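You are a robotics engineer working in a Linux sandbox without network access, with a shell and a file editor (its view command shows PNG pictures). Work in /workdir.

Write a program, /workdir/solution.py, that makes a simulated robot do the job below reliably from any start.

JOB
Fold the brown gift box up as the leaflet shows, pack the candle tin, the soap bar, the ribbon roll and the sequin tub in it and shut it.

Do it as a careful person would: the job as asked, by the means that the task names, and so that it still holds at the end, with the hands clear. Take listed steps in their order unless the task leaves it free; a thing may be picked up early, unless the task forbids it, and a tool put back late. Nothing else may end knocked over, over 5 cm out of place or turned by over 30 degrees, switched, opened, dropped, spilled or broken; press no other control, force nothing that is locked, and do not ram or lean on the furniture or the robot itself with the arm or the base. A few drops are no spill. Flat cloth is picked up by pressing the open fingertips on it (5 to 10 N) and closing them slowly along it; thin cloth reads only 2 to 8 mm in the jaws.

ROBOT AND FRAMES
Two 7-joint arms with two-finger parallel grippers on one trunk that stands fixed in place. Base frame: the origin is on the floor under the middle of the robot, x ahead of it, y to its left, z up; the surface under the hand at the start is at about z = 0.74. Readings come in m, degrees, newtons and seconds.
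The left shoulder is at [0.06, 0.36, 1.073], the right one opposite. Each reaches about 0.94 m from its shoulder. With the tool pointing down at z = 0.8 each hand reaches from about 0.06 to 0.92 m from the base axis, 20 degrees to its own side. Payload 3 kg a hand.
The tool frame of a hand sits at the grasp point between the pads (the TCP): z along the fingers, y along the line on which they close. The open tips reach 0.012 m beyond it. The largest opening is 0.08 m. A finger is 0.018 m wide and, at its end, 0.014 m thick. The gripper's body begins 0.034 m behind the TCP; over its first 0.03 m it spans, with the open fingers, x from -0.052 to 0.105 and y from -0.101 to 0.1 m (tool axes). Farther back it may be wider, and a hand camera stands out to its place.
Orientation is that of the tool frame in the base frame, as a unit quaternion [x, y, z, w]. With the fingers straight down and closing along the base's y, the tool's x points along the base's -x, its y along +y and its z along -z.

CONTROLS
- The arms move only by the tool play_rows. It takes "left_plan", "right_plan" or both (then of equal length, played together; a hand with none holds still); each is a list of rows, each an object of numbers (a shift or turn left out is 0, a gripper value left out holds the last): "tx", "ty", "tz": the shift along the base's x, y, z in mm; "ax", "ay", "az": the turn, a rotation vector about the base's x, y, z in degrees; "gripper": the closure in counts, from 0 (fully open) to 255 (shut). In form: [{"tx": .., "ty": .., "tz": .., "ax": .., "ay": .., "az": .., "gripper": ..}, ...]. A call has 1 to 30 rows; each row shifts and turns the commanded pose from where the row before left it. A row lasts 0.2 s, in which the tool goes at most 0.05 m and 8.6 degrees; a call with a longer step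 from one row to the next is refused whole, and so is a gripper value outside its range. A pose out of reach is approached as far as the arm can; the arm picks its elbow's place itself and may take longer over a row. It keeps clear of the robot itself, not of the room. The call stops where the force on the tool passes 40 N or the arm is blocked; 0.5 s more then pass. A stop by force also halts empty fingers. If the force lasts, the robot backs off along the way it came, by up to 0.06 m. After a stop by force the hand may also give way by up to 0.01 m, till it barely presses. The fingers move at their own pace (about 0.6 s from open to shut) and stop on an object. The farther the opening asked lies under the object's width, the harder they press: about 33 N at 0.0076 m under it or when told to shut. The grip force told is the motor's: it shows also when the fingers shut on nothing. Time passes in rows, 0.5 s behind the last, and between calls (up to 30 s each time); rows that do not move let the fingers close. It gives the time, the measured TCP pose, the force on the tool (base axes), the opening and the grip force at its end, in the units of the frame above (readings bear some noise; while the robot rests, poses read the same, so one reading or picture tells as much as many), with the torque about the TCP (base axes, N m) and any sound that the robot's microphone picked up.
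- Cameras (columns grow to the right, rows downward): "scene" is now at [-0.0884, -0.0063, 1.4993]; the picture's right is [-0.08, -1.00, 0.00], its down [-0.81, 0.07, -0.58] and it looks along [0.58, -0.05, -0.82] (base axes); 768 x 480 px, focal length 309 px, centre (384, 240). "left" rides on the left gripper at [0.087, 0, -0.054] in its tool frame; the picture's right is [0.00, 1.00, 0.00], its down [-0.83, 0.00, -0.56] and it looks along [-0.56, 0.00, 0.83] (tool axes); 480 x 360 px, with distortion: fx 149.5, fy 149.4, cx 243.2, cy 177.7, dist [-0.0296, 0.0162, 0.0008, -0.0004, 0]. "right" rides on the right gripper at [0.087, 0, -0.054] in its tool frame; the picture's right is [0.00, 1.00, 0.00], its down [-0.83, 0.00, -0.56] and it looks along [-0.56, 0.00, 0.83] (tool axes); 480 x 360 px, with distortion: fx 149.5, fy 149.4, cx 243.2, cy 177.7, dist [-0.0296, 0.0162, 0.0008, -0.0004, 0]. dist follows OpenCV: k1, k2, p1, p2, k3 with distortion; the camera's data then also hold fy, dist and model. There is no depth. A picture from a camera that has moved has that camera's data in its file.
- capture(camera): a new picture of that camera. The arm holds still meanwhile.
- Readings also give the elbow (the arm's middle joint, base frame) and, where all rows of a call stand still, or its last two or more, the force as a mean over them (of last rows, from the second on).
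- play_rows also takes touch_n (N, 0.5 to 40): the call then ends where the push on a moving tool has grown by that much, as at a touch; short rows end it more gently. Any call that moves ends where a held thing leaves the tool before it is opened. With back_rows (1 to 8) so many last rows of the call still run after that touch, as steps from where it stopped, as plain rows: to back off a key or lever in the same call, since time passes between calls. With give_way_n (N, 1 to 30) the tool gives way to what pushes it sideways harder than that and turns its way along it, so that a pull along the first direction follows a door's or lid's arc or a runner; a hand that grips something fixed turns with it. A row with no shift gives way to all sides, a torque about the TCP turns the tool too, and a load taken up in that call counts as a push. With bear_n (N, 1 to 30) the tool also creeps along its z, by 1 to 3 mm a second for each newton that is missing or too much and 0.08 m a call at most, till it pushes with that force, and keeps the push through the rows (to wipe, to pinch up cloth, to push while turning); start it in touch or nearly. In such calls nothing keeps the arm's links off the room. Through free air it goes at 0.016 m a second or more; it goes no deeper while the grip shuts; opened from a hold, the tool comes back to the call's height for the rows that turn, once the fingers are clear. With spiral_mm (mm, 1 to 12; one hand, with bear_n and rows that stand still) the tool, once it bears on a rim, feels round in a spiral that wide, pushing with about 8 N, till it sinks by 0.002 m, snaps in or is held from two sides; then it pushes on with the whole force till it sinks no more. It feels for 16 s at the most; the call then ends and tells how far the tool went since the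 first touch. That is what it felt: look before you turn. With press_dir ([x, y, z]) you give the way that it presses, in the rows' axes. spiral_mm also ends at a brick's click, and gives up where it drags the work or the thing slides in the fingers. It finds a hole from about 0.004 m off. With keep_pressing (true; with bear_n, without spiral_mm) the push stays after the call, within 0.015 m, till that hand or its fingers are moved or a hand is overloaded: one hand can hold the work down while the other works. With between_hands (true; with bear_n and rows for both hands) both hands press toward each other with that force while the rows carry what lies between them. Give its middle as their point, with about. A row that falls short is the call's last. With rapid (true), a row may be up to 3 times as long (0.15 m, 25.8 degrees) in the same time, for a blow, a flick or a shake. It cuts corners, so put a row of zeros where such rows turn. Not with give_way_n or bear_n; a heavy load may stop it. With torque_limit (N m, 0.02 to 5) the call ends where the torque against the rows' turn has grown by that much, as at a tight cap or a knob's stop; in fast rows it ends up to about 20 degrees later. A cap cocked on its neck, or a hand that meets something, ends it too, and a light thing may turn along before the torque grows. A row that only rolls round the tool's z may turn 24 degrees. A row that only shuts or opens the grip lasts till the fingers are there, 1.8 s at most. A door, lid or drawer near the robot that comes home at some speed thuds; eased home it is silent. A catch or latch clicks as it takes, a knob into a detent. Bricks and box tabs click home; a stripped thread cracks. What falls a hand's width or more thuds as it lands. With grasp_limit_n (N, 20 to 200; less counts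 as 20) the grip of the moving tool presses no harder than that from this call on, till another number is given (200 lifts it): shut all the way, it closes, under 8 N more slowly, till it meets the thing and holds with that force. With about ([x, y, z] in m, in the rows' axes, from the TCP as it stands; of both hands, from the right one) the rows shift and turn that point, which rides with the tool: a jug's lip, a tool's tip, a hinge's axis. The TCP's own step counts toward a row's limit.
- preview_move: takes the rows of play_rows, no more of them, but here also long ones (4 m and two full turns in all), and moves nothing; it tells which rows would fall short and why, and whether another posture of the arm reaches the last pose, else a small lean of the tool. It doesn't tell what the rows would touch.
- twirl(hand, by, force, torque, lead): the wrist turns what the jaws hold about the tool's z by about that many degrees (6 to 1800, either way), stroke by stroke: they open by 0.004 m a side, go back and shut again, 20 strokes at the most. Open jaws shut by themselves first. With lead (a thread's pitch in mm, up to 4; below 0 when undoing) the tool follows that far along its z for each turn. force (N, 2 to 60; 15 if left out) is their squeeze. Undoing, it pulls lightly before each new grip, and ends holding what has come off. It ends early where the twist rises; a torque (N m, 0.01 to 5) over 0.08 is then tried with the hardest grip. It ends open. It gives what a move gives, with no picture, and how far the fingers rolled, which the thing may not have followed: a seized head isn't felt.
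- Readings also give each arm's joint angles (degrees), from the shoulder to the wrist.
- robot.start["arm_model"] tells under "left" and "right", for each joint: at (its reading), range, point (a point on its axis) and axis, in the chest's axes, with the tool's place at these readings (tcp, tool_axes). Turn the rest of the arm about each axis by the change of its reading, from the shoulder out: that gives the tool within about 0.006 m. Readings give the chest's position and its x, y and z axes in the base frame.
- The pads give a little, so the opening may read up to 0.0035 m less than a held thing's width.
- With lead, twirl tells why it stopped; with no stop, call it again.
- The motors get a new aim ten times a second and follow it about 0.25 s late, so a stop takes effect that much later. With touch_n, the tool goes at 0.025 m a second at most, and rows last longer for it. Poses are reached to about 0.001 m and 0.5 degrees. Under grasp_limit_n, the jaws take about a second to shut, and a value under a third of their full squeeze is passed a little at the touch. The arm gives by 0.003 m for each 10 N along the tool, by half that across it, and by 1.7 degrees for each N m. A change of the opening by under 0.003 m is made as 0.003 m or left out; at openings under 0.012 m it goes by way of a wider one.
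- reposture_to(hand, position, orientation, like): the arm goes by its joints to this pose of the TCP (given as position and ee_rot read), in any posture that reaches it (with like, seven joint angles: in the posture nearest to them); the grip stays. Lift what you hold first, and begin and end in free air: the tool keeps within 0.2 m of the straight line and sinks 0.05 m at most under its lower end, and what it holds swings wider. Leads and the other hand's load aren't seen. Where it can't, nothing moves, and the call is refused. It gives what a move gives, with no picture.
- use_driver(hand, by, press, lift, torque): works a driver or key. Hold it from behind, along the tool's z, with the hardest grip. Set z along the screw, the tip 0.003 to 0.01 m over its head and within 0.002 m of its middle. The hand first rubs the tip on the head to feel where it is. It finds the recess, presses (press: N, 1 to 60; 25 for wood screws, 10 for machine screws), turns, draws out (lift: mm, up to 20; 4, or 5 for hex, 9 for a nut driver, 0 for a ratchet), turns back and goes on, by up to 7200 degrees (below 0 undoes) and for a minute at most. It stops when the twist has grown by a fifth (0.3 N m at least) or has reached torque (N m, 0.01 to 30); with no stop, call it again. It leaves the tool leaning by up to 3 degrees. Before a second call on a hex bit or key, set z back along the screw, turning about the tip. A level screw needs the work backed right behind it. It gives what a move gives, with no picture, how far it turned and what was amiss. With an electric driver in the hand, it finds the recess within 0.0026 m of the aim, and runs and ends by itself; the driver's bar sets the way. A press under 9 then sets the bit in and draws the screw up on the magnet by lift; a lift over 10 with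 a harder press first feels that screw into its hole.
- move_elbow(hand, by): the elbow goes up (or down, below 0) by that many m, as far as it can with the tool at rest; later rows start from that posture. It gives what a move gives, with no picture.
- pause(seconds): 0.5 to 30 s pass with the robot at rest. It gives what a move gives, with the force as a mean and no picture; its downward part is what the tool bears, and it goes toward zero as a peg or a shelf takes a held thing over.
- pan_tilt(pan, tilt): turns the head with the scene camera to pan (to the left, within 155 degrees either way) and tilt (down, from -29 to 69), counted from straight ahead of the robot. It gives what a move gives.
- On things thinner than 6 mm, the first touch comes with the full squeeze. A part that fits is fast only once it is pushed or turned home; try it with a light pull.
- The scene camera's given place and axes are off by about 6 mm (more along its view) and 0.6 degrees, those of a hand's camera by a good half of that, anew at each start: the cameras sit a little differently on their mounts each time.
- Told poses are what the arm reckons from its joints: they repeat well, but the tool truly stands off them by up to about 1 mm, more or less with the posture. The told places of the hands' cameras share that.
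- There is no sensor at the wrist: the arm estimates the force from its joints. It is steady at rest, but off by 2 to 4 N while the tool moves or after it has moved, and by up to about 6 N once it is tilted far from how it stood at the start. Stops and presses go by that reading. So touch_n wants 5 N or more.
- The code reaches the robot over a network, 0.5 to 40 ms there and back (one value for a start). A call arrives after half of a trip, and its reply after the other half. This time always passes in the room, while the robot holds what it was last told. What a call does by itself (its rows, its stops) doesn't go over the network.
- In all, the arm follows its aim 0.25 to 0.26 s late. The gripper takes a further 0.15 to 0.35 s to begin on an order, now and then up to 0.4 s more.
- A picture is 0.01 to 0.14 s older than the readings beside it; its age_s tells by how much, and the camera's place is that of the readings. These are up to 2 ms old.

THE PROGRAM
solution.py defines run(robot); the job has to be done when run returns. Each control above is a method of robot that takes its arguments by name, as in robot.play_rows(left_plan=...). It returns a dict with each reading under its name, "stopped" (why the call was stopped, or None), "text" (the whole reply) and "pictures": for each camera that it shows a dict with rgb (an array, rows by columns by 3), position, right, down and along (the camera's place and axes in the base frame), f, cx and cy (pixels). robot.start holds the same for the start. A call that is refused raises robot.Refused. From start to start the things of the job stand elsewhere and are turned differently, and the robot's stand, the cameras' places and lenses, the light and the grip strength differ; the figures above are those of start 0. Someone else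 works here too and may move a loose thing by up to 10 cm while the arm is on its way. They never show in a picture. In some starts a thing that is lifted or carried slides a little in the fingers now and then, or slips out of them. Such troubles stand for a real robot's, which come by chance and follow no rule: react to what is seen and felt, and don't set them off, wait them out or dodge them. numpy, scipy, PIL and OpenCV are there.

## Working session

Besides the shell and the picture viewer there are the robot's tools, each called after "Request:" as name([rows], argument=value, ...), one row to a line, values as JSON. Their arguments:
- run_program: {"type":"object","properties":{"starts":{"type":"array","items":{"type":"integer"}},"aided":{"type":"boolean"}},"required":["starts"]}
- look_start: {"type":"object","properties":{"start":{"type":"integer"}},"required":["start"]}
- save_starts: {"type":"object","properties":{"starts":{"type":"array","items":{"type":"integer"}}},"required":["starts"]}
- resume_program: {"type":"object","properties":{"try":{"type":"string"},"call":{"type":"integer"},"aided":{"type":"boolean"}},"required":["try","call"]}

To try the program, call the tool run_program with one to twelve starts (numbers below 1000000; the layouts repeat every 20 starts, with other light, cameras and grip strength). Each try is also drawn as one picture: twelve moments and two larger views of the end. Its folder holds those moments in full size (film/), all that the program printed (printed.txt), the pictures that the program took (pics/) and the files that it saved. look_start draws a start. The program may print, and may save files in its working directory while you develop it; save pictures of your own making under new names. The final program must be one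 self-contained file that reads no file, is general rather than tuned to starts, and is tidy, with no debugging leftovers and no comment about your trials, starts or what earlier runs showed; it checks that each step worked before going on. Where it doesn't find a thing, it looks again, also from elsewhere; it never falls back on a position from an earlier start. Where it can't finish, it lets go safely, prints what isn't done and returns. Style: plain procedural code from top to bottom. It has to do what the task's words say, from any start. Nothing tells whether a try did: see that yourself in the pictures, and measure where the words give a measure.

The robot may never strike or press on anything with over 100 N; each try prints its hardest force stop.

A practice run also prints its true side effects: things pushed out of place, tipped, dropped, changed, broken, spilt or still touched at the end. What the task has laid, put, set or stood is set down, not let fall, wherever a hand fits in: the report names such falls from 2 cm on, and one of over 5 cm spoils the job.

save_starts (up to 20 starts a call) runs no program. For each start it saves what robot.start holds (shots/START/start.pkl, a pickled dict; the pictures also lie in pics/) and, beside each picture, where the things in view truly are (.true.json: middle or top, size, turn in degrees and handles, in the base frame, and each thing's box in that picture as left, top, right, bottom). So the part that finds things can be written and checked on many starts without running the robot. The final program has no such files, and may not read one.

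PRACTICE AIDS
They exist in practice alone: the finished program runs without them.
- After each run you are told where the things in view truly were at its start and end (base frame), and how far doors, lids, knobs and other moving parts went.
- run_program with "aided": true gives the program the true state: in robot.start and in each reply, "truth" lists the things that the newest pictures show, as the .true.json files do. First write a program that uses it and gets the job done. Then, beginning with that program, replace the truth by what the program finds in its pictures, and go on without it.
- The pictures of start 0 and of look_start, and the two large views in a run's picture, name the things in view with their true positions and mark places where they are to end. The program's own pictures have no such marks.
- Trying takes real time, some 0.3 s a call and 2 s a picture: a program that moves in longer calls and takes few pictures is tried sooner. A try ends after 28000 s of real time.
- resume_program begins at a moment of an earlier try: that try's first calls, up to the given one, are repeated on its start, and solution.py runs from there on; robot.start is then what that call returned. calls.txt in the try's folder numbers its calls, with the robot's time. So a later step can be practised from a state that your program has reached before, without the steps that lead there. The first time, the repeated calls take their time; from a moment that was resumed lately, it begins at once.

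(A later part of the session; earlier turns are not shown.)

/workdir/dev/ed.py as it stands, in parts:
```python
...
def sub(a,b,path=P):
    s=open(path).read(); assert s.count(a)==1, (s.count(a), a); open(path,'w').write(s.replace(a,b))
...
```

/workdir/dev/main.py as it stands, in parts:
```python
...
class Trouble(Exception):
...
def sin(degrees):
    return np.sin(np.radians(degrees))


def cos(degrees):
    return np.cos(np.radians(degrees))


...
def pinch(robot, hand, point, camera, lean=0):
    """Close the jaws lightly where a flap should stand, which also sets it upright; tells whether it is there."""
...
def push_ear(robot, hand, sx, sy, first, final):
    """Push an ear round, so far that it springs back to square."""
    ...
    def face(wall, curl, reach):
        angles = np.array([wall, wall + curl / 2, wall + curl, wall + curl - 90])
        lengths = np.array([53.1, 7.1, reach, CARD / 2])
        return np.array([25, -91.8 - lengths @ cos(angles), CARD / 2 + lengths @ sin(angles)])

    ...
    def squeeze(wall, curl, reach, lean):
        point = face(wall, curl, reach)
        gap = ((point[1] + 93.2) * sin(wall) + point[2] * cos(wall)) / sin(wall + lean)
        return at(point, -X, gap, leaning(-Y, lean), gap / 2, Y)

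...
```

```bash
cd /workdir && sed -n 470,900p dev/main.py
```

```text
def grip(robot, hand, name):
    """Settle over the item by the hand's camera and take it; tells whether it is in the jaws."""
    width = ITEMS[name]["width"]

    def over_item(height):
        pose = state["items"][name]
        rolls = [(45 - OUTWARD[hand][1] * pose[2]) % 180 - 45] if name == "soap bar" else (90, 60, 120, 30, 0, -30)
        return max((above(hand, pose, height, roll, width + 18) for roll in rolls), key=lambda stop: room_for(name, stop))

    for _ in range(5):
        move(robot, hand, over_to(hand, (*over_item(75)[:2], 80), 130))
        if (is_under(robot, hand, name, 8) and move(robot, hand, [over_item(75), over_item(32)], speed=120)
                and is_under(robot, hand, name, 5)):
            return (move(robot, hand, [over_item(32), over_item(8.5)], touch_n=8)
                    and abs(set_jaws(robot, hand, 0, grasp_limit_n=20) - width) < 6)
    return False


def set_down(robot, hand, stop):
    move(robot, hand, [shifted(stop, 14 * Z)], speed=100)
    move(robot, hand, [stop], touch_n=6)
    set_jaws(robot, hand, opening(hand) + 8)
    rise(robot, [hand], 90)


def carry(robot, hand, name, goal, height):
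    """Bring the item to the goal stop, with the TCP that high on the way; tells whether it is seen there."""
    if grip(robot, hand, name):
        lifted = raised(state["aim"][hand], height)
        drawn_back = shifted(lifted, min(0, state["edge"] + 260 - lifted[0][0]) * X)
        if move(robot, hand, [lifted, drawn_back, raised(goal, height)], speed=150) and opening(hand) > 15:
            set_down(robot, hand, goal)
            set_jaws(robot, hand, 80)
            state["items"][name][:2] = goal[0][:2]
            return is_under(robot, hand, name, 12)
        state["items"][name][:2] = measured(hand)[0][:2]
    let_go(robot, hand)
    return False


def let_go(robot, hand):
    """Put down what the hand may still hold, open it and lift it clear."""
    place, axes, gap = state["aim"][hand]
    if gap == 0 and opening(hand) > 15:
        move(robot, hand, [(np.array([place[0], place[1], TABLE + 20]), axes, 0)], touch_n=6)
    set_jaws(robot, hand, opening(hand) + 10)
    rise(robot, [hand], 130)


def hand_for(name):
    return "left" if state["items"][name][1] > state["box"][1] else "right"


def work_pose():
    """Square to the table, well clear of the leaflet, with the near flaps past the table's edge."""
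    x = state["edge"] + np.interp(state["edge"], (240, 340, 450, 540), (120, 112, 112, 101))
    lid_side = np.sign(cos(state["box"][2]))
    return np.array([x, lid_side * np.interp(x, (400, 640), (0, -62)), 90 - 90 * lid_side])


def clear_of_work(spots):
    """How far spots lie outside what the box and the hands sweep."""
    start, goal = state["box"], work_pose()
    along = (spots[:, 1] - goal[1]) * cos(goal[2])
    swept = [outside(spots, OVERHEAD, pose, PANELS.values()) - 55 for pose in np.linspace(start, goal, 6)]
    return np.min([np.maximum(along - 495, -350 - along), *swept], axis=0)


def put_aside(robot, name):
    for other in ITEMS:
        if other not in state["items"]:
            search_item(robot, other)
    place = state["items"][name][None, :2]
    if clear_of_work(place)[0] > 0:
        return True
    hand, spots = hand_for(name), state["roomy"]
    reach = cdist(spots, [BASES[hand][:2]])[:, 0]
    apart = cdist(spots, [pose[:2] for other, pose in state["items"].items() if other != name]).min(axis=1)
    spots = spots[(clear_of_work(spots) > 12) & (apart > 100) & (reach > 330) & (reach < 740)]
    spots = spots[cdist(spots, state["tall"]).min(axis=1, initial=999) > 130]
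    if not len(spots):
        raise Trouble(f"there is no room for the {name}")
    return carry(robot, hand, name, above(hand, spots[cdist(spots, place).argmin()], 8, 90, 0), 56)


def pack(robot, name):
    front, _ = stand_by(robot)
    hand = hand_for(name)
    rows = (-30, 38) if hand == front else (38, -30)
    slot = next((x, y) for y in rows for x in (34, -38) if (x, y) not in state["slots"])
    goal = at((*slot, CARD + 8.3), -Y if hand == front else Y, 0)
    done = carry(robot, hand, name, goal, 92 if hand == front else 125)
    if done:
        state["slots"].append(slot)
    return done


# Folding

def slide_box(robot):
    """Slide the flat box to the work pose under one fingertip of each hand; it lags a little at each go."""
    spots = dict(zip(stand_by(robot), [(50, -20, CARD), (50, 250, CARD)]))
    for _ in range(3):
        for hand, spot in spots.items():
            hold(robot, hand, at(spot, -X, 0), sink=3, height=40)
        start, goal = state["box"], work_pose()
        poses = np.linspace(start, goal, int(math.dist(start[:2], goal[:2]) / 6 + abs(start[2] - goal[2])) + 2)
        move_both(robot, {hand: [pressed(hand, at(spot, -X, 0, pose=pose), 3) for pose in poses]
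                          for hand, spot in spots.items()})
        stand_by(robot)
        if np.all(abs(state["box"] - goal) < (5, 10, 1)):
            return True
    return False


def lift_edge(robot, hand, arc, out, first, overhangs=False):
    """Push a fingertip against the cut edge of a flap and raise it by friction; gives how far off the edge lay.

    On the table, a short lift to the arc's stop number first leaves the edge high enough for a sure one.
    """
    out = frame_of(state["box"])[1] @ out
    start = arc[0]
    move(robot, hand, over_to(hand, shifted(start, 8 * out + 6 * Z)))
    move(robot, hand, [shifted(start, 8 * out - (9 if overhangs else 2.5) * Z)], speed=12)
    level = ((measured(hand)[0] - start[0])[2] - 0.6) * Z
    for count in (first, len(arc))[overhangs:]:
        asked = -3
        for _ in range(5):
            move(robot, hand, [shifted(start, level + asked * out)], speed=25)
            found = (measured(hand)[0] - start[0]) @ out
            if found - asked > 3.5:
                break
            asked = max(found - 5.5, -16)
        push = np.interp(range(len(arc)), (first, len(arc)), (5, 1))
        way = [shifted(stop, level + (found - depth) * out) for stop, depth in zip(arc[:count], push)]
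        move(robot, hand, way + way[-1:] * 3)
        if count < len(arc):
            clear = shifted(start, level + (found + 5) * out)
            move(robot, hand, way[:1:-1] + [raised(clear, way[2][0][2] - TABLE), shifted(clear, 3 * Z)], speed=50)
            move(robot, hand, [shifted(clear, -Z)], speed=10)
    return np.clip(found + 1, -5, 5) * out


def pinch(robot, hand, point, camera, lean=0):
    """Close the jaws lightly where a flap should stand, which also sets it upright; tells whether it is there."""
    move(robot, hand, over_to(hand, at(point, camera, 56, leaning(camera, lean))))
    found = set_jaws(robot, hand, 0, grasp_limit_n=20)
    set_jaws(robot, hand, 40, grasp_limit_n=200)
    rise(robot, [hand], 90)
    return 1.5 < found < 6


def crease(robot, hand, hinge, out, length, camera, final, lean=0, overhangs=False):
    """Lift a flat flap by its edge and bend it over, so far that it springs back to upright."""
    hinge = np.array([*hinge, 0.0])

    def corner(reach, height, angle):
        fingers = leaning(camera, np.interp(angle, (10, 90), (lean / 3, lean))) + np.interp(angle, (20, 90), (0.03, -0.15)) * out
        return at(hinge + reach * out + height * Z, camera, 0, fingers, -FINGER, out, 9)

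    arc = [corner(length * cos(a), length * sin(a), a) for a in range(0, 61, 4)]
    offset = lift_edge(robot, hand, arc, out, 7, overhangs)
    way = [corner(length * cos(a) + CARD / 2, length * sin(a) - 10, a) for a in (75, 90)]
    way += [corner((length - 10) * cos(a) + CARD / 2 * sin(a), (length - 10) * sin(a) + CARD / 2 * (1 - cos(a)), a)
            for a in np.linspace(105, final, 4)]
    way = [shifted(stop, offset) for stop in way]
    move(robot, hand, way + way[-1:] * 30, speed=50)
    move(robot, hand, way[-2:-5:-1] + [corner(8, length - 10, 105), corner(8, 78, 105)], speed=80)
    return pinch(robot, hand, hinge - 10 * camera + (length - 16) * Z, camera, lean)


def fold_side(robot, sx):
    front, back = stand_by(robot)
    hold_box(robot, back, (-sx * 25, 70, CARD), -X, 80)
    state["bodies"].pop("sides", None)
    return crease(robot, front, (sx * 96.5, -78), sx * X, 53.5, -Y, 166, 10, sx < 0)


def turn_ear(robot, hand, sx):
    """Turn a front ear between the jaws; a push would tip the loose side in and jam the ear on the card below."""
    fingers = leaning(sx * X, 7)

    def on_ear(angle, gap):
        ray = Rotation.from_rotvec(sx * angle * fingers, degrees=True).apply(-Y)
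        return at((sx * 96.5, -88, CARD / 2) - 32 * fingers + 34 * ray, ray, gap, fingers)

    move(robot, hand, over_to(hand, on_ear(-25, 56)))
    if 1.5 < set_jaws(robot, hand, 0, grasp_limit_n=20) < 6:
        move(robot, hand, [on_ear(angle, 0) for angle in [*range(-20, 101, 6), *[100] * 15, 90, 80, 70, 60]])
    set_jaws(robot, hand, 30, grasp_limit_n=200)


def push_ear(robot, hand, sx, sy, first, final):
    """Push an ear round, so far that it springs back to square."""
    hinge = np.array([sx * 100, sy * 88.0, 36.0])
    out, along = sx * X, sy * Y

    def push(angle):
        ray = along * cos(angle) - out * sin(angle)
        normal = out * cos(angle) + along * sin(angle)
        return at(hinge + 42 * ray + normal * (CARD / 2 + FINGER * abs(normal[0]) + 9 * abs(normal[1])), along, 0)

    move(robot, hand, over_to(hand, push(first)))
    move(robot, hand, [push(a) for a in np.linspace(first, final, 14)] + [push(final)] * 15, speed=60)
    move(robot, hand, [push(120), push(100), push(70), raised(push(70), 90)], speed=100)


def fold_front_ears(robot):
    front, back = stand_by(robot)
    hold_box(robot, back, (0, 145, CARD), -X, 80)
    for sx in (1, -1):
        turn_ear(robot, front, sx)
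        push_ear(robot, front, sx, -1, 15, 140)
    sides = [pinch(robot, front, (sx * 96.5, -55, 38), -Y) for sx in (-1, 1)]
    return all(sides + [pinch(robot, front, (sx * 62, -88.5, 38), -X) for sx in (1, -1)])


def roll_front_wall(robot):
    """Raise the front wall, roll its inner half over the ears and press the tabs home.

    The inner half is curled before the wall is upright, since a wall pushed past upright levers the ears into its way.
    """
    def face(wall, curl, reach):
        angles = np.array([wall, wall + curl / 2, wall + curl, wall + curl - 90])
        lengths = np.array([53.1, 7.1, reach, CARD / 2])
        return np.array([25, -91.8 - lengths @ cos(angles), CARD / 2 + lengths @ sin(angles)])

    def push(wall, curl, reach, lean):
        return at(face(wall, curl, reach), -X, 44, leaning(-Y, lean), 22 + FINGER, Y)

    def squeeze(wall, curl, reach, lean):
        point = face(wall, curl, reach)
        gap = ((point[1] + 93.2) * sin(wall) + point[2] * cos(wall)) / sin(wall + lean)
        return at(point, -X, gap, leaning(-Y, lean), gap / 2, Y)

    front, back = stand_by(robot)
    hold_box(robot, back, (-45, 105, CARD), -X, 80)
    state["bodies"].pop("front wall", None)
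    arc = [push(a, a, 51, -2) for a in np.linspace(0, 19, 12)]
    arc += [push(*stage) for stage in np.linspace((19, 19, 51, -2), (30, 32, 51, -8), 9)[1:]]
    lift_edge(robot, front, arc, -Y, 12)
    for stage in ((30, 42, 50, -20), (30, 60, 48, -22), (33, 82, 46, -22), (40, 102, 44, -12), (53, 102, 43, 2), (67, 97, 42, 18)):
        move(robot, front, [push(*stage)], speed=50)
    for stage in ((73, 92, 28, 38), (87, 84, 28, 32), (87, 98, 28, 27), (86, 110, 29, 24), (86, 120, 31, 20), (86, 130, 34, 15),
                  (87, 140, 37, 10), (87, 150, 40, 5), (88, 160, 41, 0), (88, 170, 41, 0), (89, 180, 41, 0)):
        move(robot, front, [squeeze(*stage)] * 3, speed=30)
    thickness = set_jaws(robot, front, 0)
    if 7 < thickness < 12:
        set_jaws(robot, front, 13)
        move(robot, front, [at((25, -88.3, 0), -X, 13)] * 4, speed=10)
        move(robot, front, [at((25, -88.3, 20), -X, 13)], speed=50)
    set_jaws(robot, front, thickness + 25)
    rise(robot, [front], 90)
    if state["clicks"] >= 2:
        state["bodies"]["tray"] = TRAY
    return state["clicks"] >= 2


def fold_back_ears(robot):
    front, back = stand_by(robot)
    hold_box(robot, front, (0, -88.3, 56), -Y, 70, leaning(-Y, 8), ahead=5, sink=8)
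    for sx in (1, -1):
        push_ear(robot, back, sx, 1, -65, 155)
    return all([pinch(robot, back, (sx * 58, 87.5, 36), -X) for sx in (-1, 1)])


def fold_near_wing(robot):
    front, back = stand_by(robot)
    hold_box(robot, back, (0, 314, CARD), Y, 80, leaning(Y, 25), ahead=9)
    return crease(robot, front, (-92, 194), -X, 45, -Y, 160, 10, True)


def fold_far_wing(robot):
    front, back = stand_by(robot)
    hold_box(robot, front, (0, 194, CARD), -X, 80, leaning(Y, 3), 54, Y)
    state["bodies"].pop("wings", None)
    return crease(robot, back, (92, 288), X, 45, Y, 160, 20)


def fold_flap(robot):
    front, back = stand_by(robot)
    hold_box(robot, front, (0, 194, CARD), -X, 80, leaning(Y, 3), 54, Y)
    state["bodies"].pop("flap", None)
    return crease(robot, back, (56, 317.2), Y, 45.5, -X, 135)


# The back wall and the lid

# The way of the hand behind the lid: back wall, lid, distance from the lid's crease, lean, roll, opening.
LID_WAY = np.array([(5, 0, 171, 45, 0, 0), (20, 2, 167, 55, 0, 0), (45, 10, 160, 55, 0, 0), (62, 14, 153, 45, 0, 0),
                    (90, 18, 135, 35, 90, 0), (90, 45, 95, 35, 90, 80), (90, 58, 62, 35, 90, 80), (90, 64, 64, 40, 90, 80)])


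def lid_point(x, wall, lid, along, inward):
    angles = np.array([wall, wall + lid, wall + lid + 90])
    lengths = np.array([53, along, inward])
    return np.array([x, 91.4 + lengths @ cos(angles), CARD / 2 + lengths @ sin(angles)])


def lid_push(wall, lid, along, lean, roll, gap):
    point = lid_point(0, wall, lid, along, -CARD / 2 - 8 * abs(sin(wall + lid + lean)))
    return at(point, -Y * cos(roll) - X * sin(roll), gap, leaning(Y, lean), (gap + FINGER) / 2 * sin(roll), -Y)


def lid_way(first, last):
    stages = np.linspace(first, last, int(abs(last - first) * 6) + 1)
    return [lid_push(*(np.interp(stage, range(len(LID_WAY)), column) for column in LID_WAY.T)) for stage in stages]


def straddle(lid, behind=0):
    """One finger on the lid and the other behind the back wall."""
    return lid_push(90, lid, (87 * cos(104 - lid) - behind - 1) / sin(lid), 104 - lid, 90, 80)


def hold_front(robot, hand):
    """Hold the front wall down from a hand that leans out of the lid's way."""
    hold_box(robot, hand, (0, -90, 56), Y, 70, leaning(-Y, 60), ahead=-9, sink=7, height=110)


def behind_lid():
    return shifted(lid_way(0, 0)[0], 45 * frame_of(state["box"])[1] @ Y)


def open_lid(robot, hand):
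    """Press the lid back, out of the way of the hands."""
    way = [at(lid_point(0, wall, 0, 45, CARD / 2 + 3), -X, 0, leaning(-Y, 0.6 * wall)) for wall in range(70, -1, -10)]
    move(robot, hand, over_to(hand, way[0], 260))
    move(robot, hand, way + way[-1:] * 12 + way[:-5:-1], speed=80)


def raise_back_wall(robot):
    """Lift the lid by a wing till a hand fits under it, push the back wall upright, and open the lid for packing."""
    def on_wing(wall, gap):
        return at(lid_point(92 if state["box"][0] < 520 else -92, wall, wall / 5, 125, 24), Y, gap, leaning(Y, 20 - wall))

    front, back = stand_by(robot)
    hold_front(robot, front)
    move(robot, back, over_to(back, on_wing(0, 30)))
    if not 1.5 < set_jaws(robot, back, 0, grasp_limit_n=20) < 6:
        return False
    state["bodies"] = {"tray": TRAY}
    move(robot, back, [on_wing(wall, 0) for wall in [*range(5, 56, 5), *[55] * 10, 45, 35, 22]], speed=100)
    set_jaws(robot, back, 30, grasp_limit_n=200)
    move(robot, back, over_to(back, behind_lid(), 200))
    upright = move(robot, back, lid_way(0, 4) + lid_way(4, 4) * 5 + lid_way(4, 0.5) + [behind_lid()], speed=100)
    open_lid(robot, back)
    return upright


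def shut_lid(robot):
    """Swing the lid over, bend its flap in behind the front wall with the other hand, and lay it home."""
    def tuck(*spots):
        move(robot, front, [at((0, y, z), Y, 70, leaning(-Y, 60), ahead=-9) for y, z in spots], speed=35)

    front, back = stand_by(robot)
    hold_front(robot, front)
    move(robot, back, over_to(back, behind_lid(), 200), grasp_limit_n=200)
    move(robot, back, lid_way(0, 7), speed=100)
    move(robot, back, [straddle(64)], speed=30)
    tuck((-90, 59), (-130, 62), (-130, 76))
    move(robot, back, [straddle(72)], speed=60)
    tuck((-112, 72), (-99, 63), (-86, 60))
    move(robot, back, [straddle(lid) for lid in np.arange(72.5, 78.1, 0.5)])
    tuck((-110, 62))
    move(robot, back, [straddle(lid) for lid in range(79, 95)] + [straddle(94)] * 15)
    move(robot, back, [straddle(88, 5), straddle(80, 5)], speed=40)
    move(robot, back, [raised(straddle(80, 15), 170)])
    state["bodies"] = {"tray": SHUT_BOX}
    stand_by(robot)
    return True


# The job

STEPS = [
    ("find the box", survey),
    *((f"make room by the {name}", put_aside, name) for name in ITEMS),
    ("slide the box square", slide_box),
    ("fold the far side up", fold_side, 1),
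    ("fold the near side up", fold_side, -1),
    ("fold the front ears in", fold_front_ears),
    ("fold the front wall up and roll it over", roll_front_wall),
    ("fold the back ears in", fold_back_ears),
    ("fold the near wing in", fold_near_wing),
    ("fold the far wing in", fold_far_wing),
    ("fold the flap in", fold_flap),
    ("fold the back wall up", raise_back_wall),
    *((f"pack the {name}", pack, name) for name in ITEMS),
    ("shut the lid", shut_lid),
]


def attempt(robot, step, *details):
    """Do a step, up to three times, till its check passes; gives None, or else why it failed."""
    for _ in range(3):
        try:
            if step(robot, *details):
                return None
            reason = "its check failed"
        except (Trouble, robot.Refused) as trouble:
            reason = str(trouble)
        state["aim"] = {hand: (*measured(hand), state["aim"][hand][2]) for hand in BASES}
        for hand in BASES:
            let_go(robot, hand)
    return reason


def run(robot):
    state.update(reading=robot.start, clicks=0, edge=0, pink={}, mount={}, items={}, slots=[], bodies=dict(PANELS))
    state["aim"] = {hand: (*measured(hand), opening(hand)) for hand in BASES}
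    for number, (words, *step) in enumerate(STEPS):
        reason = attempt(robot, *step)
        if reason:
            print(f"Could not {words}: {reason}. Not done:", "; ".join(rest[0] for rest in STEPS[number:]))
            return
    print("The box is folded, packed and shut.")
```

```bash
cd /workdir && ls dev && cat dev/dbg.py && cat dev/build.py && cat dev/last.sh && cat dev/ed.py
```

```text
build.py
build.sh
dbg.py
dry.py
drys.sh
ed.py
kin.py
last.sh
layouts.pkl
layouts.py
main.py
old
py
shots.py
vis.py

import pickle, sys, base64, copy, zlib
np.set_printoptions(suppress=True, precision=1, linewidth=200)
_LOG = open('log.txt', 'w'); _REC = open('rec.pkl', 'wb')
def log(*a):
    _LOG.write(' '.join(str(x) for x in a)+'\n'); _LOG.flush()
SHORT = {'left side':'Ls','right side':'Rs','left front ear':'Lfe','right front ear':'Rfe','left back ear':'Lbe','right back ear':'Rbe','front wall':'fw','wall top':'top','inner wall':'in','back wall':'bw','lid':'lid','lid flap':'flap','left lid wing':'Lw','right lid wing':'Rw'}
D = dict(truth=[], n=0, last={}, fails=0, maxfails=1, until=99, first=0)
def tr():
    return {t['name'].replace('brown gift box', '').strip(): t for t in D['truth']}
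def true_pose():
    T = tr()
    M = {'front wall': (0,-91.8), 'back wall': (0,91.4), 'left side': (-96.5,0), 'right side': (96.5,0)}
    flat = lambda *n: all(k in T and abs(T[k]['now'])<3 for k in n)
    if flat('front wall'): M['wall top'] = (0,-144.9)
    if flat('back wall'): M['lid'] = (0,144.4)
    if flat('back wall','lid'): M['lid flap'] = (0,317.2); M['left lid wing'] = (-92,231); M['right lid wing'] = (92,231)
    A = [M[k] for k in M if k in T]; B = [T[k]['pivot'][:2] for k in M if k in T]
    if '' in T: A.append((0,0)); B.append(T['']['centre'][:2])
    if len(A) < 2: return None
    A = np.array(A)@[1,1j]; B = np.array(B)@[1,1j]*1000
    w = np.sum((B-B.mean())*np.conj(A-A.mean())); w /= abs(w)
    o = B.mean()-w*A.mean()
    return np.array([o.real, o.imag, (np.degrees(np.angle(w))+90)%360-90])
def angles():
    return {SHORT[k]: t['now'] for k, t in tr().items() if 'now' in t}
def fmt(v): return '[' + ' '.join(f'{x:.1f}' for x in v) + ']'
def watch(r, plans):
    W = dict(c=(999,'',''), j=(999,''), e=0)
    q = {h: np.radians(r[h+'_joint angles']) for h in BASES}
    P = {h: list(fk(h, q[h])) for h in plans}
    for i in range(max(map(len, plans.values()))):
        for h, rows in plans.items():
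            P[h][0] = P[h][0] + [rows[i][k] for k in ('tx','ty','tz')]
            P[h][1] = Rotation.from_rotvec([rows[i][k] for k in ('ax','ay','az')], degrees=True).as_matrix() @ P[h][1]
            q[h], e = ik(h, q[h], *P[h]); W['e'] = max(W['e'], e)
            m = np.degrees(np.minimum(q[h]-LIM[:,0], LIM[:,1]-q[h]))
            if m.min() < W['j'][0]: W['j'] = (m.min(), h[0]+str(m.argmin()+1))
        W['c'] = min(W['c'], clearance(q['left'], q['right']))
    return (' CLR %.0f %s %s' % W['c'] if W['c'][0] < 25 else '') + (' LIM %.0f %s' % W['j'] if W['j'][0] < 8 else '') + (' IKERR %.0f' % W['e'] if W['e'] > 2 else '')
def where():
    f = sys._getframe(2); names = []
    while f and f.f_code.co_name not in ('attempt', 'run', 'logged'):
        if f.f_code.co_name not in ('move', 'move_both', '<listcomp>', 'call'): names.append(f.f_code.co_name)
        f = f.f_back
    return '/'.join(names[::-1][-2:])
class Proxy:
    def __init__(s, robot): s.robot = robot; s.Refused = robot.Refused; s.start = robot.start
    def __getattr__(s, name):
        def call(**k):
            plans = {h: k[h+'_plan'] for h in BASES if h+'_plan' in k}
            w = watch(state['reading'], plans) if plans else ''
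            try: r = getattr(s.robot, name)(**k)
            except s.Refused as e:
                log('  !! REFUSED', name, e); raise
            D['n'] += 1
            if 'truth' in r: D['truth'] = (D['truth'] if name == 'capture' and D.get('prev') == 'capture' else []) + r['truth']
            D['prev'] = name
            if name == 'capture':
                pickle.dump(dict(n=D['n'], kind='capture', camera=k['camera'], truth=r.get('truth'), where=where(), state={a: b for a, b in state.items() if a in ('pink','mount','box','edge','bodies','items')}), _REC); _REC.flush()
                return r
            line = f"{D['n']} {where()} t={r['time']:.0f}"
            o, F = frame_of(state.get('box', (0,0,0)))
            for h in plans:
                line += f" {h[0]} {fmt(F.T@(1000*np.array(r[h+'_position'])-o))} F{fmt(F.T@r[h+'_force'])} w={r[h+'_gripper_width']*1000:.1f}"
            for h in BASES.keys()-plans:
                if np.linalg.norm(np.array(r[h+'_force'])-D['last'].get(h, 0)) > 5: line += f" (hold F{fmt(F.T@r[h+'_force'])})"; D['last'][h] = np.array(r[h+'_force'])
            for h in plans: D['last'][h] = np.array(r[h+'_force'])
            if 'hand' in k: line += f" {k['hand']} {fmt(state['reading'][k['hand']+'_joint angles'])} -> {fmt(r[k['hand']+'_joint angles'])} {fmt(1000*np.array(r[k['hand']+'_position'])-state['aim'][k['hand']][0])}"
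            for a, v in sorted(angles().items()):
                if abs(v-D['last'].get(a, 0)) > 1.4: line += f' {a}={v:.0f}'; D['last'][a] = v
            tp = true_pose()
            if tp is not None and 'box' in state and np.any(abs(tp-D['last'].get('pose', 0)) > (2,2,1)):
                line += f" box{fmt(tp-state['box'])}"; D['last']['pose'] = tp
            if tr().get('', {}).get('tilt', 0) > 1: line += f" tilt={tr()['']['tilt']}"
            for n in ITEMS:
                if n in tr():
                    c = np.array(tr()[n]['centre'])*1000
                    if np.linalg.norm(c-D['last'].get(n, c)) > 2: line += f" {n[:4]}{fmt(F.T@(c-o))}/{tr()[n]['tilt']}"
                    D['last'][n] = c
            log(line + w)
            extra = [l for l in r['text'].split('\n') if not l.startswith(('time','left_','right_','chest','head','left joints','right joints','taken','stops so far'))]
            if extra: log('  !!', extra)
            return r
        return call
_track, _spot, _attempt, _run = track_box, spot_item, attempt, run
def track_box(robot, hands):
    d = _track(robot, hands); tp = true_pose()
    log(f"  track moved {d:.1f} pose {fmt(state['box'])}" + (f" err {fmt(state['box']-tp)}" if tp is not None else ''), *[f'{a}={v:.0f}' for a, v in sorted(angles().items()) if abs(v) > 2.5 and abs(v-90) > 1.5])
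    return d
def spot_item(pictures, name):
    ok = _spot(pictures, name); s = f'  spot {name} {ok}'
    if ok: s += f" {fmt(state['items'][name])}"
    if ok and name in tr():
        e = state['items'][name] - [*np.array(tr()[name]['centre'][:2])*1000, tr()[name]['yaw']]; e[2] = (e[2]+90)%180-90
        s += f" err {fmt(e[:2+(name=='soap bar')])}"
    log(s); return ok
class Enough(BaseException): pass
def attempt(robot, step, *details):
    k = [i for i, s in enumerate(STEPS) if (s[1].__name__, s[2:]) == (step.__name__, details)][0]
    if k < D['first']: return None
    if k > D['until']: raise Enough
    if k == D['first'] and 'saved' in D:
        state.update(pickle.loads(zlib.decompress(base64.b64decode(D['saved']))))
    pickle.dump(dict(n=D['n'], kind='step', k=k, state=dict(state, reading={a: b for a, b in state['reading'].items() if a not in ('pictures',)})), _REC); _REC.flush()
    def logged(robot, *details):
        if D['fails'] >= D['maxfails']: raise Enough
        log(f'== {k}', step.__name__, *details)
        try: ok = step(robot, *details) or D.get('dry')
        except (Trouble, robot.Refused) as e:
            log('== TROUBLE', e); D['fails'] += 1; raise
        if not ok: log('== FAILED'); D['fails'] += 1
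        return ok
    return _attempt(robot, logged, *details)
def run(robot):
    robot = Proxy(robot); D['truth'] = robot.start.get('truth', [])
    if 'saved' in D: robot.start = pickle.loads(zlib.decompress(base64.b64decode(D['saved'])))['reading']
    try: _run(robot)
    except Enough: pass
    if not D.get('dry'):
        for c in ('left', 'right', 'scene'): robot.capture(camera=c)
    log('== end', angles())
"""build.py [until=K] [maxfails=N] [resume=TRY:STEP] [exp=FILE]"""
import sys, pickle, base64, zlib; sys.path.insert(0,'/workdir/dev')
from kin import load_rec
s = ''.join(open(f'/workdir/dev/{n}.py').read() for n in ('main','kin','dbg'))
for a in sys.argv[1:]:
    k, v = a.split('=')
    if k == 'resume':
        t, step = v.split(':'); r = [r for r in load_rec(f'/workdir/runs/{t}/rec.pkl') if r['kind']=='step' and r['k']==int(step)][0]
        s += f"D.update(first={step}, n={r['n']}, saved={base64.b64encode(zlib.compress(pickle.dumps(r['state'])))!r})\n"; print('resume', t, 'call', r['n'])
    elif k == 'exp': s += open(v).read() + "\nSTEPS[:] = [(s[0], globals()[s[1].__name__], *s[2:]) for s in STEPS]\n"
    else: s += f"D[{k!r}] = {v}\n"
open('/workdir/solution.py','w').write(s)
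#!/bin/bash
# last.sh [from step] [start]: compact log of the newest run
r=$(ls /workdir/runs | tail -1 | cut -d_ -f1); d=$(ls -d /workdir/runs/${r}_start${2:-*} | tail -1); echo $d
sed -n "/^== ${1:-0} /,\$p" $d/log.txt | awk '/stand_by|\/rise|let_go/ && !/CLR|LIM|IKERR|box\[|[a-zA-Z][a-vx-z]=|[a-zA-Z]w=|\]\// {next} {print}' | sed -E 's/^([0-9]+) [a-z_]+\//\1 /; s/the commanded pose.*//'
import sys
P='/workdir/dev/main.py'
def sub(a,b,path=P):
    s=open(path).read(); assert s.count(a)==1, (s.count(a), a); open(path,'w').write(s.replace(a,b))
def func(name,new,path=P):
    s=open(path).read(); a=s.index(f'\ndef {name}(')+1; b=s.index('\n\n\n',a) if '\n\n\n' in s[a:] else len(s)-1
    open(path,'w').write(s[:a]+new.strip('\n')+s[b:])
```

```bash
cd /workdir && dev/last.sh 8 | cut -c1-200; ls dev/old; ls start0 start0/pics
```

```text
/workdir/runs/051_start8
== 8 fold_front_ears
  track moved 3.4 pose [498.9 -27.8 -0.0] err [-0.8 0.7 0.3] Lfe=-37 Rfe=-36
134 hold t=210 l [1.0 144.6 23.1] F[-2.5 0.4 -0.5] w=80.0
135 hold t=212 l [0.3 144.9 14.6] F[-0.3 2.1 22.0] w=79.7
  track moved 0.9 pose [498.8 -28.5 -0.1] err [-0.7 -0.2 0.0] Lbe=-37 Lfe=-37 Rbe=-36
137 turn_ear t=214 r [115.5 -118.3 43.6] F[0.6 0.1 1.2] w=55.7
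138 set_jaws t=217 r [116.0 -119.3 43.6] F[1.5 -2.8 0.1] w=2.9 Rfe=-25 Rs=84
139 turn_ear t=223 r [69.2 -82.6 49.2] F[2.9 -4.4 -0.5] w=2.9 Rfe=100 box[0.6 -0.0 -0.1]
140 turn_ear t=226 r [72.7 -105.6 48.8] F[1.7 -1.6 0.3] w=2.9 Rfe=60
141 set_jaws t=228 r [72.4 -105.6 48.8] F[0.6 -1.2 0.7] w=29.8 Rfe=55
142 push_ear t=231 r [105.3 -133.1 48.0] F[0.7 -1.3 -0.8] w=0.0
143 push_ear t=237 r [58.4 -67.8 48.0] F[-1.9 -1.1 1.7] w=0.0 Rfe=141 Rs=88
144 push_ear t=239 r [64.5 -116.7 90.0] F[-0.1 -3.2 -0.7] w=0.0 Rfe=79 Rs=85
145 turn_ear t=241 r [-116.6 -119.2 43.5] F[1.0 0.0 1.1] w=55.7
146 set_jaws t=244 r [-116.1 -120.2 43.5] F[0.8 -6.3 -0.3] w=2.9 Lfe=-25 Ls=83
147 turn_ear t=251 r [-68.9 -82.3 49.0] F[2.6 -0.1 -2.1] w=2.9 Lfe=100 Ls=81
148 turn_ear t=254 r [-73.2 -105.9 48.7] F[3.7 -3.0 1.4] w=2.9 Lfe=60
149 set_jaws t=255 r [-73.6 -106.0 48.2] F[2.0 -1.5 1.1] w=29.8 Lfe=55
150 push_ear t=258 r [-107.4 -133.4 47.7] F[0.5 -0.5 0.0] w=0.0
151 push_ear t=264 r [-60.5 -67.7 48.3] F[1.5 -0.8 2.5] w=0.0 Lfe=142 Ls=87
152 push_ear t=266 r [-67.2 -116.8 89.4] F[0.5 -2.6 0.0] w=0.0 Lfe=80
153 pinch t=268 r [-97.7 -55.3 50.0] F[-1.7 -0.9 -0.2] w=55.7
154 set_jaws t=271 r [-97.0 -55.4 49.6] F[0.7 -0.1 0.0] w=2.9 Ls=89
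155 set_jaws t=272 r [-98.2 -55.6 49.3] F[0.1 -2.1 0.1] w=39.7
157 pinch t=274 r [94.7 -55.6 49.9] F[-0.4 -1.3 0.4] w=55.7
158 set_jaws t=278 r [95.6 -55.6 49.8] F[1.5 -1.7 -1.5] w=2.6 Rs=91
159 set_jaws t=279 r [94.7 -55.5 49.9] F[-0.1 -1.8 -0.7] w=39.7
161 pinch t=284 r [60.6 -88.8 49.5] F[-1.6 -0.9 -0.4] w=55.7
162 set_jaws t=287 r [60.5 -89.2 49.6] F[0.6 -2.3 0.4] w=2.6 Rfe=90
163 set_jaws t=288 r [61.0 -88.6 49.6] F[-1.3 -0.7 -0.4] w=39.4 Rfe=79
165 pinch t=290 r [-64.0 -89.0 49.7] F[0.4 -1.3 0.4] w=55.4
166 set_jaws t=293 r [-63.8 -88.3 49.8] F[-3.0 -1.8 0.2] w=2.6 Lfe=90
167 set_jaws t=294 r [-63.1 -88.4 49.0] F[-0.7 -2.3 1.4] w=39.4 Lfe=80
== 9 roll_front_wall
  track moved 1.4 pose [497.8 -27.9 -0.2] err [-0.5 0.3 0.0] Lfe=80 Rfe=79
177 hold t=310 l [-44.7 104.8 22.9] F[-1.8 -0.3 0.8] w=80.0
178 hold t=312 l [-45.0 105.2 14.4] F[0.3 1.2 21.4] w=79.7
  track moved 0.5 pose [497.9 -28.3 -0.3] err [-0.6 -0.0 0.0] Lbe=-37 Lfe=80 Rfe=79
180 lift_edge t=316 r [24.8 -246.8 20.3] F[-0.7 -0.7 0.1] w=44.2
181 lift_edge t=317 r [25.2 -246.8 13.6] F[-2.3 -3.4 7.3] w=44.2
182 lift_edge t=318 r [25.0 -238.3 13.8] F[-0.7 -8.8 0.6] w=43.2
183 lift_edge t=319 r [25.3 -237.2 14.0] F[0.6 -12.5 0.6] w=42.6
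184 lift_edge t=322 r [25.3 -221.5 66.7] F[1.7 -7.1 -0.3] w=43.5 fw=16 in=13 top=14
185 lift_edge t=326 r [24.3 -243.0 16.5] F[-0.3 0.3 0.8] w=44.2 fw=3 in=1 top=1
186 lift_edge t=326 r [24.8 -242.9 13.9] F[-1.9 -0.8 2.6] w=44.2
187 lift_edge t=328 r [24.5 -237.5 14.0] F[-1.0 -6.1 0.8] w=43.5
188 lift_edge t=328 r [24.5 -236.6 13.9] F[0.1 -11.9 0.4] w=42.6
189 lift_edge t=333 r [24.4 -199.1 95.0] F[1.6 -3.1 -2.8] w=44.2 Lfe=82 Ls=86 Rfe=81 fw=40 in=9 top=10
190 roll_front_wall t=334 r [24.3 -190.2 105.3] F[0.8 -6.4 2.1] w=43.5 fw=42
191 roll_front_wall t=335 r [24.4 -172.9 109.7] F[-1.4 -5.5 5.4] w=43.5 fw=38 in=16 top=30
192 roll_front_wall t=336 r [24.5 -149.5 105.5] F[-2.6 -3.4 2.7] w=43.8 Lfe=80 Rfe=79 fw=34 top=60
193 roll_front_wall t=338 r [24.2 -132.5 90.9] F[-0.1 -4.5 1.7] w=44.2 fw=36 in=14 top=84
194 roll_front_wall t=338 r [24.0 -121.2 82.0] F[-0.9 -3.4 1.5] w=44.2 Lfe=82 Ls=84 Rfe=81 fw=48 in=12 top=88
195 roll_front_wall t=339 r [23.7 -108.5 71.3] F[-0.9 -2.3 0.9] w=44.2 Lfe=84 Rfe=83 Rs=82 fw=58
196 roll_front_wall t=341 r [23.8 -103.6 71.1] F[-6.7 -9.4 14.9] w=37.1 Lfe=86 Rfe=85 fw=68 in=8 top=71
197 roll_front_wall t=342 r [24.1 -88.4 74.0] F[-5.4 -5.9 22.5] w=38.4 Lfe=88 Rfe=88 fw=82 top=63
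198 roll_front_wall t=344 r [24.4 -86.2 73.0] F[-8.2 -6.7 30.0] w=38.1 top=68
199 roll_front_wall t=344 r [25.6 -86.2 72.5] F[1.6 -3.4 4.8] w=39.7 (hold F[-0.8 1.5 4.4]) Rs=84 fw=77 top=75 box[1.6 5.0 0.5]
  !! ['stopped in row 3 (right hand): the force on the tool passed its limit at 51 N (the readings are from after the stop); 
== TROUBLE a hand met something
202 set_jaws t=347 r [25.7 -86.1 71.9] F[1.9 -2.3 1.2] w=49.6 box[1.5 8.8 0.7]
203 rise t=348 r [25.2 -85.5 128.5] F[0.8 -0.5 -1.0] w=49.6 Lfe=80 Rfe=80 fw=42 in=4 top=46 box[-0.5 54.6 1.3]
== end {'in': 4.2, 'top': 45.7, 'fw': 41.7, 'Rfe': 79.9, 'Ls': 84.1, 'Lbe': -37.0, 'Lfe': 80.1, 'bw': -0.0, 'Rs': 84.0, 'Rbe': -35.4}
build.sh
dbg.py
dry.py
fold.py
lib0.py
lib1.py
motion.py
see.py
start0:
pics

start0/pics:
000_left.json
000_left.png
000_right.json
000_right.png
000_scene.json
000_scene.png
```

View /workdir/start0/pics/000_scene.png

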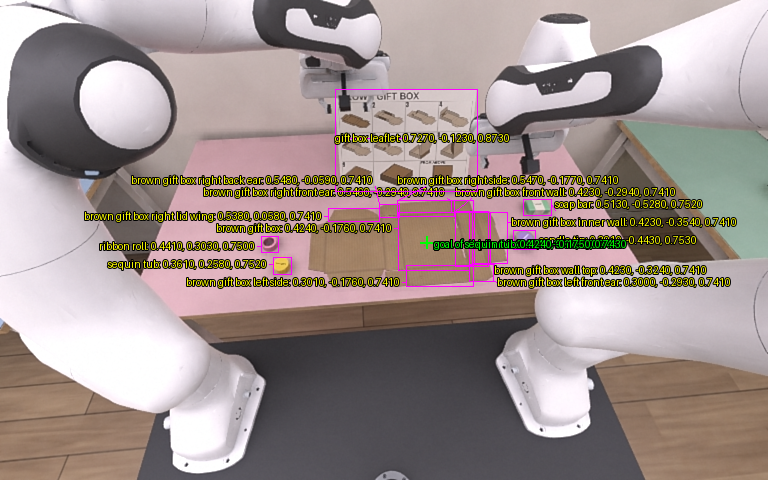

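```bash
cd /workdir && dev/py - <<'E'
from ed import *
sub("push_ear(robot, front, sx, -1, 15, 140)","push_ear(robot, front, sx, -1, 15, 158)")
sub("""    sides = [pinch(robot, front, (sx * 96.5, -55, 38), -Y) for sx in (-1, 1)]
    return all(sides + [pinch(robot, front, (sx * 62, -88.5, 38), -X) for sx in (1, -1)])""",
"""    sides = [pinch(robot, front, (sx * 96, -55, 38), -Y) for sx in (-1, 1)]
    return all(sides + [pinch(robot, front, (sx * 62, -89.7, 38), -X) for sx in (1, -1)])""")
E
python3 dev/build.py resume=051_start8:8 until=10
```

```text
resume 051_start8 call 125
```

Request:
resume_program(try="051_start8", call=125, aided=true)

```text
start 8: the program ran to its end; ended at 350 s after 81 calls; force stops 1, the hardest at 50 N; side effects: none; picture: runs/052_start8/film.png
truly, at the start (base frame, m): brown gift box middle [0.542, -0.087, 0.741], turned -1.0 degrees; candle tin middle [0.615, -0.406, 0.753], turned -20.0 degrees; brown gift box inside top [0.542, -0.085, 0.743], turned -1.0 degrees; soap bar middle [0.544, -0.508, 0.752], turned -123.0 degrees; ribbon roll middle [0.587, 0.372, 0.75], turned 12.0 degrees; sequin tub middle [0.688, 0.34, 0.752], turned -95.0 degrees; brown gift box lid flap middle [0.548, 0.253, 0.741], turned to 0.0 degrees (shut 90.0, open 0.0); brown gift box lid middle [0.546, 0.144, 0.741], turned to 0.0 degrees (shut 90.0, open 0.0); brown gift box inner wall middle [0.54, -0.264, 0.741], turned to -0.0 degrees (shut 90.0, open 0.0); brown gift box left lid wing middle [0.433, 0.15, 0.741], turned to 0.0 degrees (shut 90.0, open 0.0); brown gift box wall top middle [0.54, -0.235, 0.741], turned to -0.0 degrees (shut 90.0, open 0.0); brown gift box front wall middle [0.541, -0.205, 0.741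], turned to -0.0 degrees (shut 90.0, open 0.0); brown gift box right lid wing middle [0.659, 0.146, 0.741], turned to 0.0 degrees (shut 90.0, open 0.0); brown gift box back wall middle [0.544, 0.031, 0.741], turned to -0.0 degrees (shut 90.0, open 0.0); brown gift box left front ear middle [0.418, -0.202, 0.741], turned to -0.0 degrees (shut 90.0, open 0.0); brown gift box right front ear middle [0.664, -0.206, 0.741], turned to -0.0 degrees (shut 90.0, open 0.0)
truly, at the end (base frame, m): brown gift box middle [0.499, -0.01, 0.742], turned 1.0 degrees; candle tin middle [0.615, -0.406, 0.753], turned -20.0 degrees; brown gift box inside top [0.499, -0.008, 0.743], turned 1.0 degrees; soap bar middle [0.544, -0.508, 0.752], turned -123.0 degrees; ribbon roll middle [0.585, 0.485, 0.75], turned 13.0 degrees; sequin tub middle [0.693, 0.484, 0.752], turned -95.0 degrees; brown gift box inner wall middle [0.501, -0.14, 0.81], turned to 2.7 degrees (shut 90.0, open 0.0); brown gift box wall top middle [0.501, -0.141, 0.78], turned to 46.7 degrees (shut 90.0, open 0.0); brown gift box right front ear middle [0.568, -0.098, 0.768], turned to 87.6 degrees (shut 90.0, open 0.0); brown gift box front wall middle [0.501, -0.121, 0.759], turned to 42.0 degrees (shut 90.0, open 0.0); brown gift box left back ear middle [0.383, 0.1, 0.768], turned to -37.0 degrees (shut 90.0, open 0.0); brown gift box left front ear middle [0.433, -0.1, 0.768], turned to 88.8 degrees (shut 90.0, open 0.0); brown gift box back wall middle [0.498, 0.109, 0.742], turned to -0.0 degrees (shut 90.0, open 0.0); brown gift box left side middle [0.403, -0.011, 0.768], turned to 89.2 degrees (shut 90.0, open 0.0); brown gift box right side middle [0.596, -0.008, 0.768], turned to 90.7 degrees (shut 90.0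, open 0.0); brown gift box right back ear middle [0.611, 0.104, 0.768], turned to -35.3 degrees (shut 90.0, open 0.0)
truly, parts that move: brown gift box lid flap turns from 90 (shut) to 0 (open) degrees: 0 at the start, 0 to 0 on the way, 0 at the end; brown gift box lid turns from 90 (shut) to 0 (open) degrees: 0 at the start, 0 to 0 on the way, 0 at the end; brown gift box inner wall turns from 90 (shut) to 0 (open) degrees: -0 at the start, -0 to 15 on the way, 2.7 at the end; brown gift box left lid wing turns from 90 (shut) to 0 (open) degrees: 0 at the start, 0 to 0 on the way, 0 at the end; brown gift box wall top turns from 90 (shut) to 0 (open) degrees: -0 at the start, -0 to 89.3 on the way, 46.7 at the end; brown gift box front wall turns from 90 (shut) to 0 (open) degrees: -0 at the start, -0 to 83.1 on the way, 42 at the end; brown gift box right lid wing turns from 90 (shut) to 0 (open) degrees: 0 at the start, 0 to 0.1 on the way, 0.1 at the end; brown gift box back wall turns from 90 (shut) to 0 (open) degrees: -0 at the start, -0 to 0.5 on the way, -0 at the end
```

```bash
cd /workdir && dev/last.sh 8 | cut -c1-200 | grep -v turn_ear
```

```text
/workdir/runs/052_start8
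== 8 fold_front_ears
126 rise t=195 l [23.0 72.9 119.6] F[0.2 -0.7 0.3] w=80.0 r [-95.3 -70.8 121.1] F[0.1 -0.7 -2.5] w=39.7 Lbe=-37 Lfe=-37 Ls=88 Rbe=-36 Rs=88 box[2.0 1.1 0.3]
127 stand_by t=197 r [0.4 -171.5 142.7] F[-0.4 -0.3 -0.4] w=79.7 Rfe=-36
  track moved 3.2 pose [498.9 -27.9 -0.0] err [-0.8 0.5 0.3] Lfe=-37 Rfe=-36
134 hold t=210 l [1.0 144.1 22.7] F[-2.1 0.7 -0.7] w=80.0
135 hold t=212 l [0.9 144.8 14.4] F[-0.7 -0.2 23.2] w=79.7
  track moved 0.7 pose [498.8 -28.5 -0.1] err [-0.8 -0.2 0.0] Lbe=-37 Lfe=-37 Rbe=-36
138 set_jaws t=217 r [116.3 -119.4 43.5] F[1.2 -3.9 0.6] w=2.9 Rfe=-25 Rs=84
141 set_jaws t=228 r [72.5 -105.9 48.7] F[-0.5 -0.9 0.7] w=29.8 Rfe=55
142 push_ear t=231 r [106.0 -133.6 47.5] F[0.1 -1.0 -0.5] w=0.0
143 push_ear t=237 r [66.9 -56.2 47.9] F[-1.7 -0.7 1.3] w=0.0 Rfe=155
144 push_ear t=239 r [64.6 -116.9 89.5] F[0.1 -2.0 -0.6] w=0.0 Rfe=88 Rs=82
146 set_jaws t=244 r [-116.6 -120.2 43.3] F[0.4 -4.6 -1.7] w=2.9 Lfe=-25 Ls=83
149 set_jaws t=255 r [-73.3 -106.1 47.8] F[0.6 -0.1 0.5] w=29.8 Lfe=55
150 push_ear t=258 r [-106.8 -133.3 47.6] F[0.1 -1.7 0.4] w=0.0
151 push_ear t=264 r [-69.1 -56.6 47.8] F[1.0 -1.3 -0.1] w=0.0 Lfe=158 Ls=83
152 push_ear t=266 r [-66.5 -117.5 90.0] F[-0.3 -2.6 -0.2] w=0.0 Lfe=89
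153 pinch t=268 r [-97.3 -55.0 49.5] F[-0.7 -0.8 0.1] w=55.7
154 set_jaws t=271 r [-97.1 -55.9 49.8] F[1.1 -2.3 2.9] w=2.6 Ls=89
155 set_jaws t=272 r [-97.3 -56.0 49.9] F[0.2 -2.0 0.4] w=39.7
157 pinch t=275 r [95.3 -56.2 50.7] F[-0.5 -1.4 -0.1] w=55.7
158 set_jaws t=278 r [95.1 -56.0 50.0] F[2.6 -2.1 0.6] w=2.6 Rs=91
159 set_jaws t=279 r [94.5 -56.1 49.7] F[0.5 -1.4 -0.1] w=39.7
161 pinch t=284 r [61.3 -90.7 50.1] F[-1.6 -1.1 -0.8] w=55.7
162 set_jaws t=287 r [60.9 -89.4 49.4] F[-1.1 1.1 -0.4] w=2.6 Rfe=89
163 set_jaws t=289 r [61.5 -91.0 49.9] F[0.5 -1.4 -1.6] w=39.7 Rfe=88
165 pinch t=291 r [-62.4 -91.0 49.2] F[-0.1 -2.0 0.6] w=55.7
166 set_jaws t=294 r [-62.5 -89.1 49.7] F[1.3 2.2 0.8] w=2.6
167 set_jaws t=295 r [-63.0 -91.1 50.0] F[0.1 -0.8 -0.5] w=39.4
== 9 roll_front_wall
  track moved 1.2 pose [497.9 -27.8 -0.2] err [-0.8 0.6 0.2] Rfe=88
177 hold t=311 l [-45.0 104.7 23.1] F[-0.1 1.2 0.3] w=80.0
178 hold t=312 l [-45.7 104.7 14.6] F[-1.7 2.4 24.7] w=80.0
  track moved 0.6 pose [497.9 -28.4 -0.2] err [-0.6 0.0 -0.0] Lbe=-37 Rfe=88
180 lift_edge t=316 r [25.1 -246.5 19.8] F[-1.1 -1.7 0.5] w=44.5
181 lift_edge t=318 r [25.2 -246.8 13.6] F[-3.3 -2.8 7.6] w=44.2
182 lift_edge t=319 r [25.0 -238.3 13.8] F[0.2 -9.8 1.3] w=43.2
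183 lift_edge t=320 r [25.7 -237.1 13.7] F[2.3 -13.6 0.8] w=42.6
184 lift_edge t=323 r [25.5 -220.2 66.5] F[1.1 -8.9 1.1] w=43.2 fw=14 in=14 top=17
185 lift_edge t=326 r [25.1 -241.9 16.6] F[-0.3 -0.7 0.3] w=44.5 fw=0 in=1 top=4
186 lift_edge t=327 r [25.2 -241.9 13.7] F[-1.8 -2.0 3.0] w=44.2
187 lift_edge t=328 r [24.8 -237.8 13.9] F[-0.7 -7.1 0.7] w=43.5
188 lift_edge t=329 r [25.2 -236.7 13.9] F[-0.3 -12.4 0.4] w=42.6
189 lift_edge t=334 r [24.6 -198.5 95.1] F[-0.5 -3.4 -1.8] w=44.2 fw=38 in=9 top=13
190 roll_front_wall t=335 r [24.2 -189.7 105.5] F[-0.3 -6.0 3.4] w=43.5 fw=41
191 roll_front_wall t=336 r [24.6 -173.0 109.5] F[-4.7 -7.4 4.0] w=43.5 fw=37 in=15 top=32
192 roll_front_wall t=337 r [24.7 -149.2 105.9] F[-2.2 -5.7 4.1] w=43.8 fw=34 top=61
193 roll_front_wall t=338 r [24.7 -131.2 90.8] F[-0.1 -4.6 1.9] w=44.2 fw=37 in=13 top=86
194 roll_front_wall t=339 r [24.2 -120.3 82.4] F[-0.8 -3.1 1.5] w=44.2 fw=48 in=11 top=89
195 roll_front_wall t=340 r [24.8 -107.4 71.4] F[1.0 -1.1 1.5] w=44.2 fw=57
196 roll_front_wall t=342 r [24.7 -102.6 71.3] F[-5.0 -8.2 15.4] w=36.8 fw=69 in=6 top=71
197 roll_front_wall t=343 r [24.9 -87.3 74.2] F[-2.0 -5.3 21.4] w=38.4 Rfe=89 fw=83 top=63
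198 roll_front_wall t=344 r [25.0 -86.5 73.1] F[-5.1 -7.3 31.3] w=38.4 top=70
199 roll_front_wall t=345 r [26.8 -85.3 72.6] F[-1.0 -3.4 4.9] w=39.7 (hold F[0.1 1.2 2.8]) fw=77 top=75 box[2.3 5.0 0.7]
  !! ['stopped in row 3 (right hand): the force on the tool passed its limit at 50 N (the readings are from after the stop); 
== TROUBLE a hand met something
202 set_jaws t=348 r [26.2 -85.0 71.5] F[-1.2 -1.4 -0.5] w=49.9 fw=72 in=8 top=80
203 rise t=350 r [26.9 -85.0 129.1] F[1.0 0.7 -1.1] w=49.9 Rfe=88 fw=42 in=3 top=47 box[1.5 18.8 1.1]
== end {'in': 2.7, 'top': 46.7, 'Rfe': 87.6, 'fw': 42.0, 'Lbe': -37.0, 'Lfe': 88.8, 'bw': -0.0, 'Ls': 89.2, 'Rs': 90.7, 'Rbe': -35.3}
```

```bash
cd /workdir && dev/py - <<'E'
from ed import *
sub("""    def squeeze(wall, curl, reach, lean):
        point = face(wall, curl, reach)
        gap = ((point[1] + 93.2) * sin(wall) + point[2] * cos(wall)) / sin(wall + lean)""",
"""    def squeeze(wall, curl, reach, lean, slack=0):
        point = face(wall, curl, reach)
        gap = ((point[1] + 93.2) * sin(wall) + point[2] * cos(wall)) / sin(wall + lean) + slack""")
sub("""    for stage in ((73, 92, 28, 38), (87, 84, 28, 32), (87, 98, 28, 27), (86, 110, 29, 24), (86, 120, 31, 20), (86, 130, 34, 15),
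                  (87, 140, 37, 10), (87, 150, 40, 5), (88, 160, 41, 0), (88, 170, 41, 0), (89, 180, 41, 0)):""",
"""    for stage in ((67, 97, 30, 12, 20), (70, 95, 28, 36, 20), (87, 84, 28, 32), (87, 98, 28, 27), (86, 110, 29, 24),
                  (86, 120, 31, 20), (86, 130, 34, 15), (87, 140, 37, 10), (87, 150, 40, 5), (88, 160, 41, 0),
                  (88, 170, 41, 0), (89, 180, 41, 0)):""")
sub(", (53, 102, 43, 2), (67, 97, 42, 18)):",", (53, 102, 43, 2)):")
E
python3 dev/build.py resume=052_start8:9 until=10
```

```text
resume 052_start8 call 168
```

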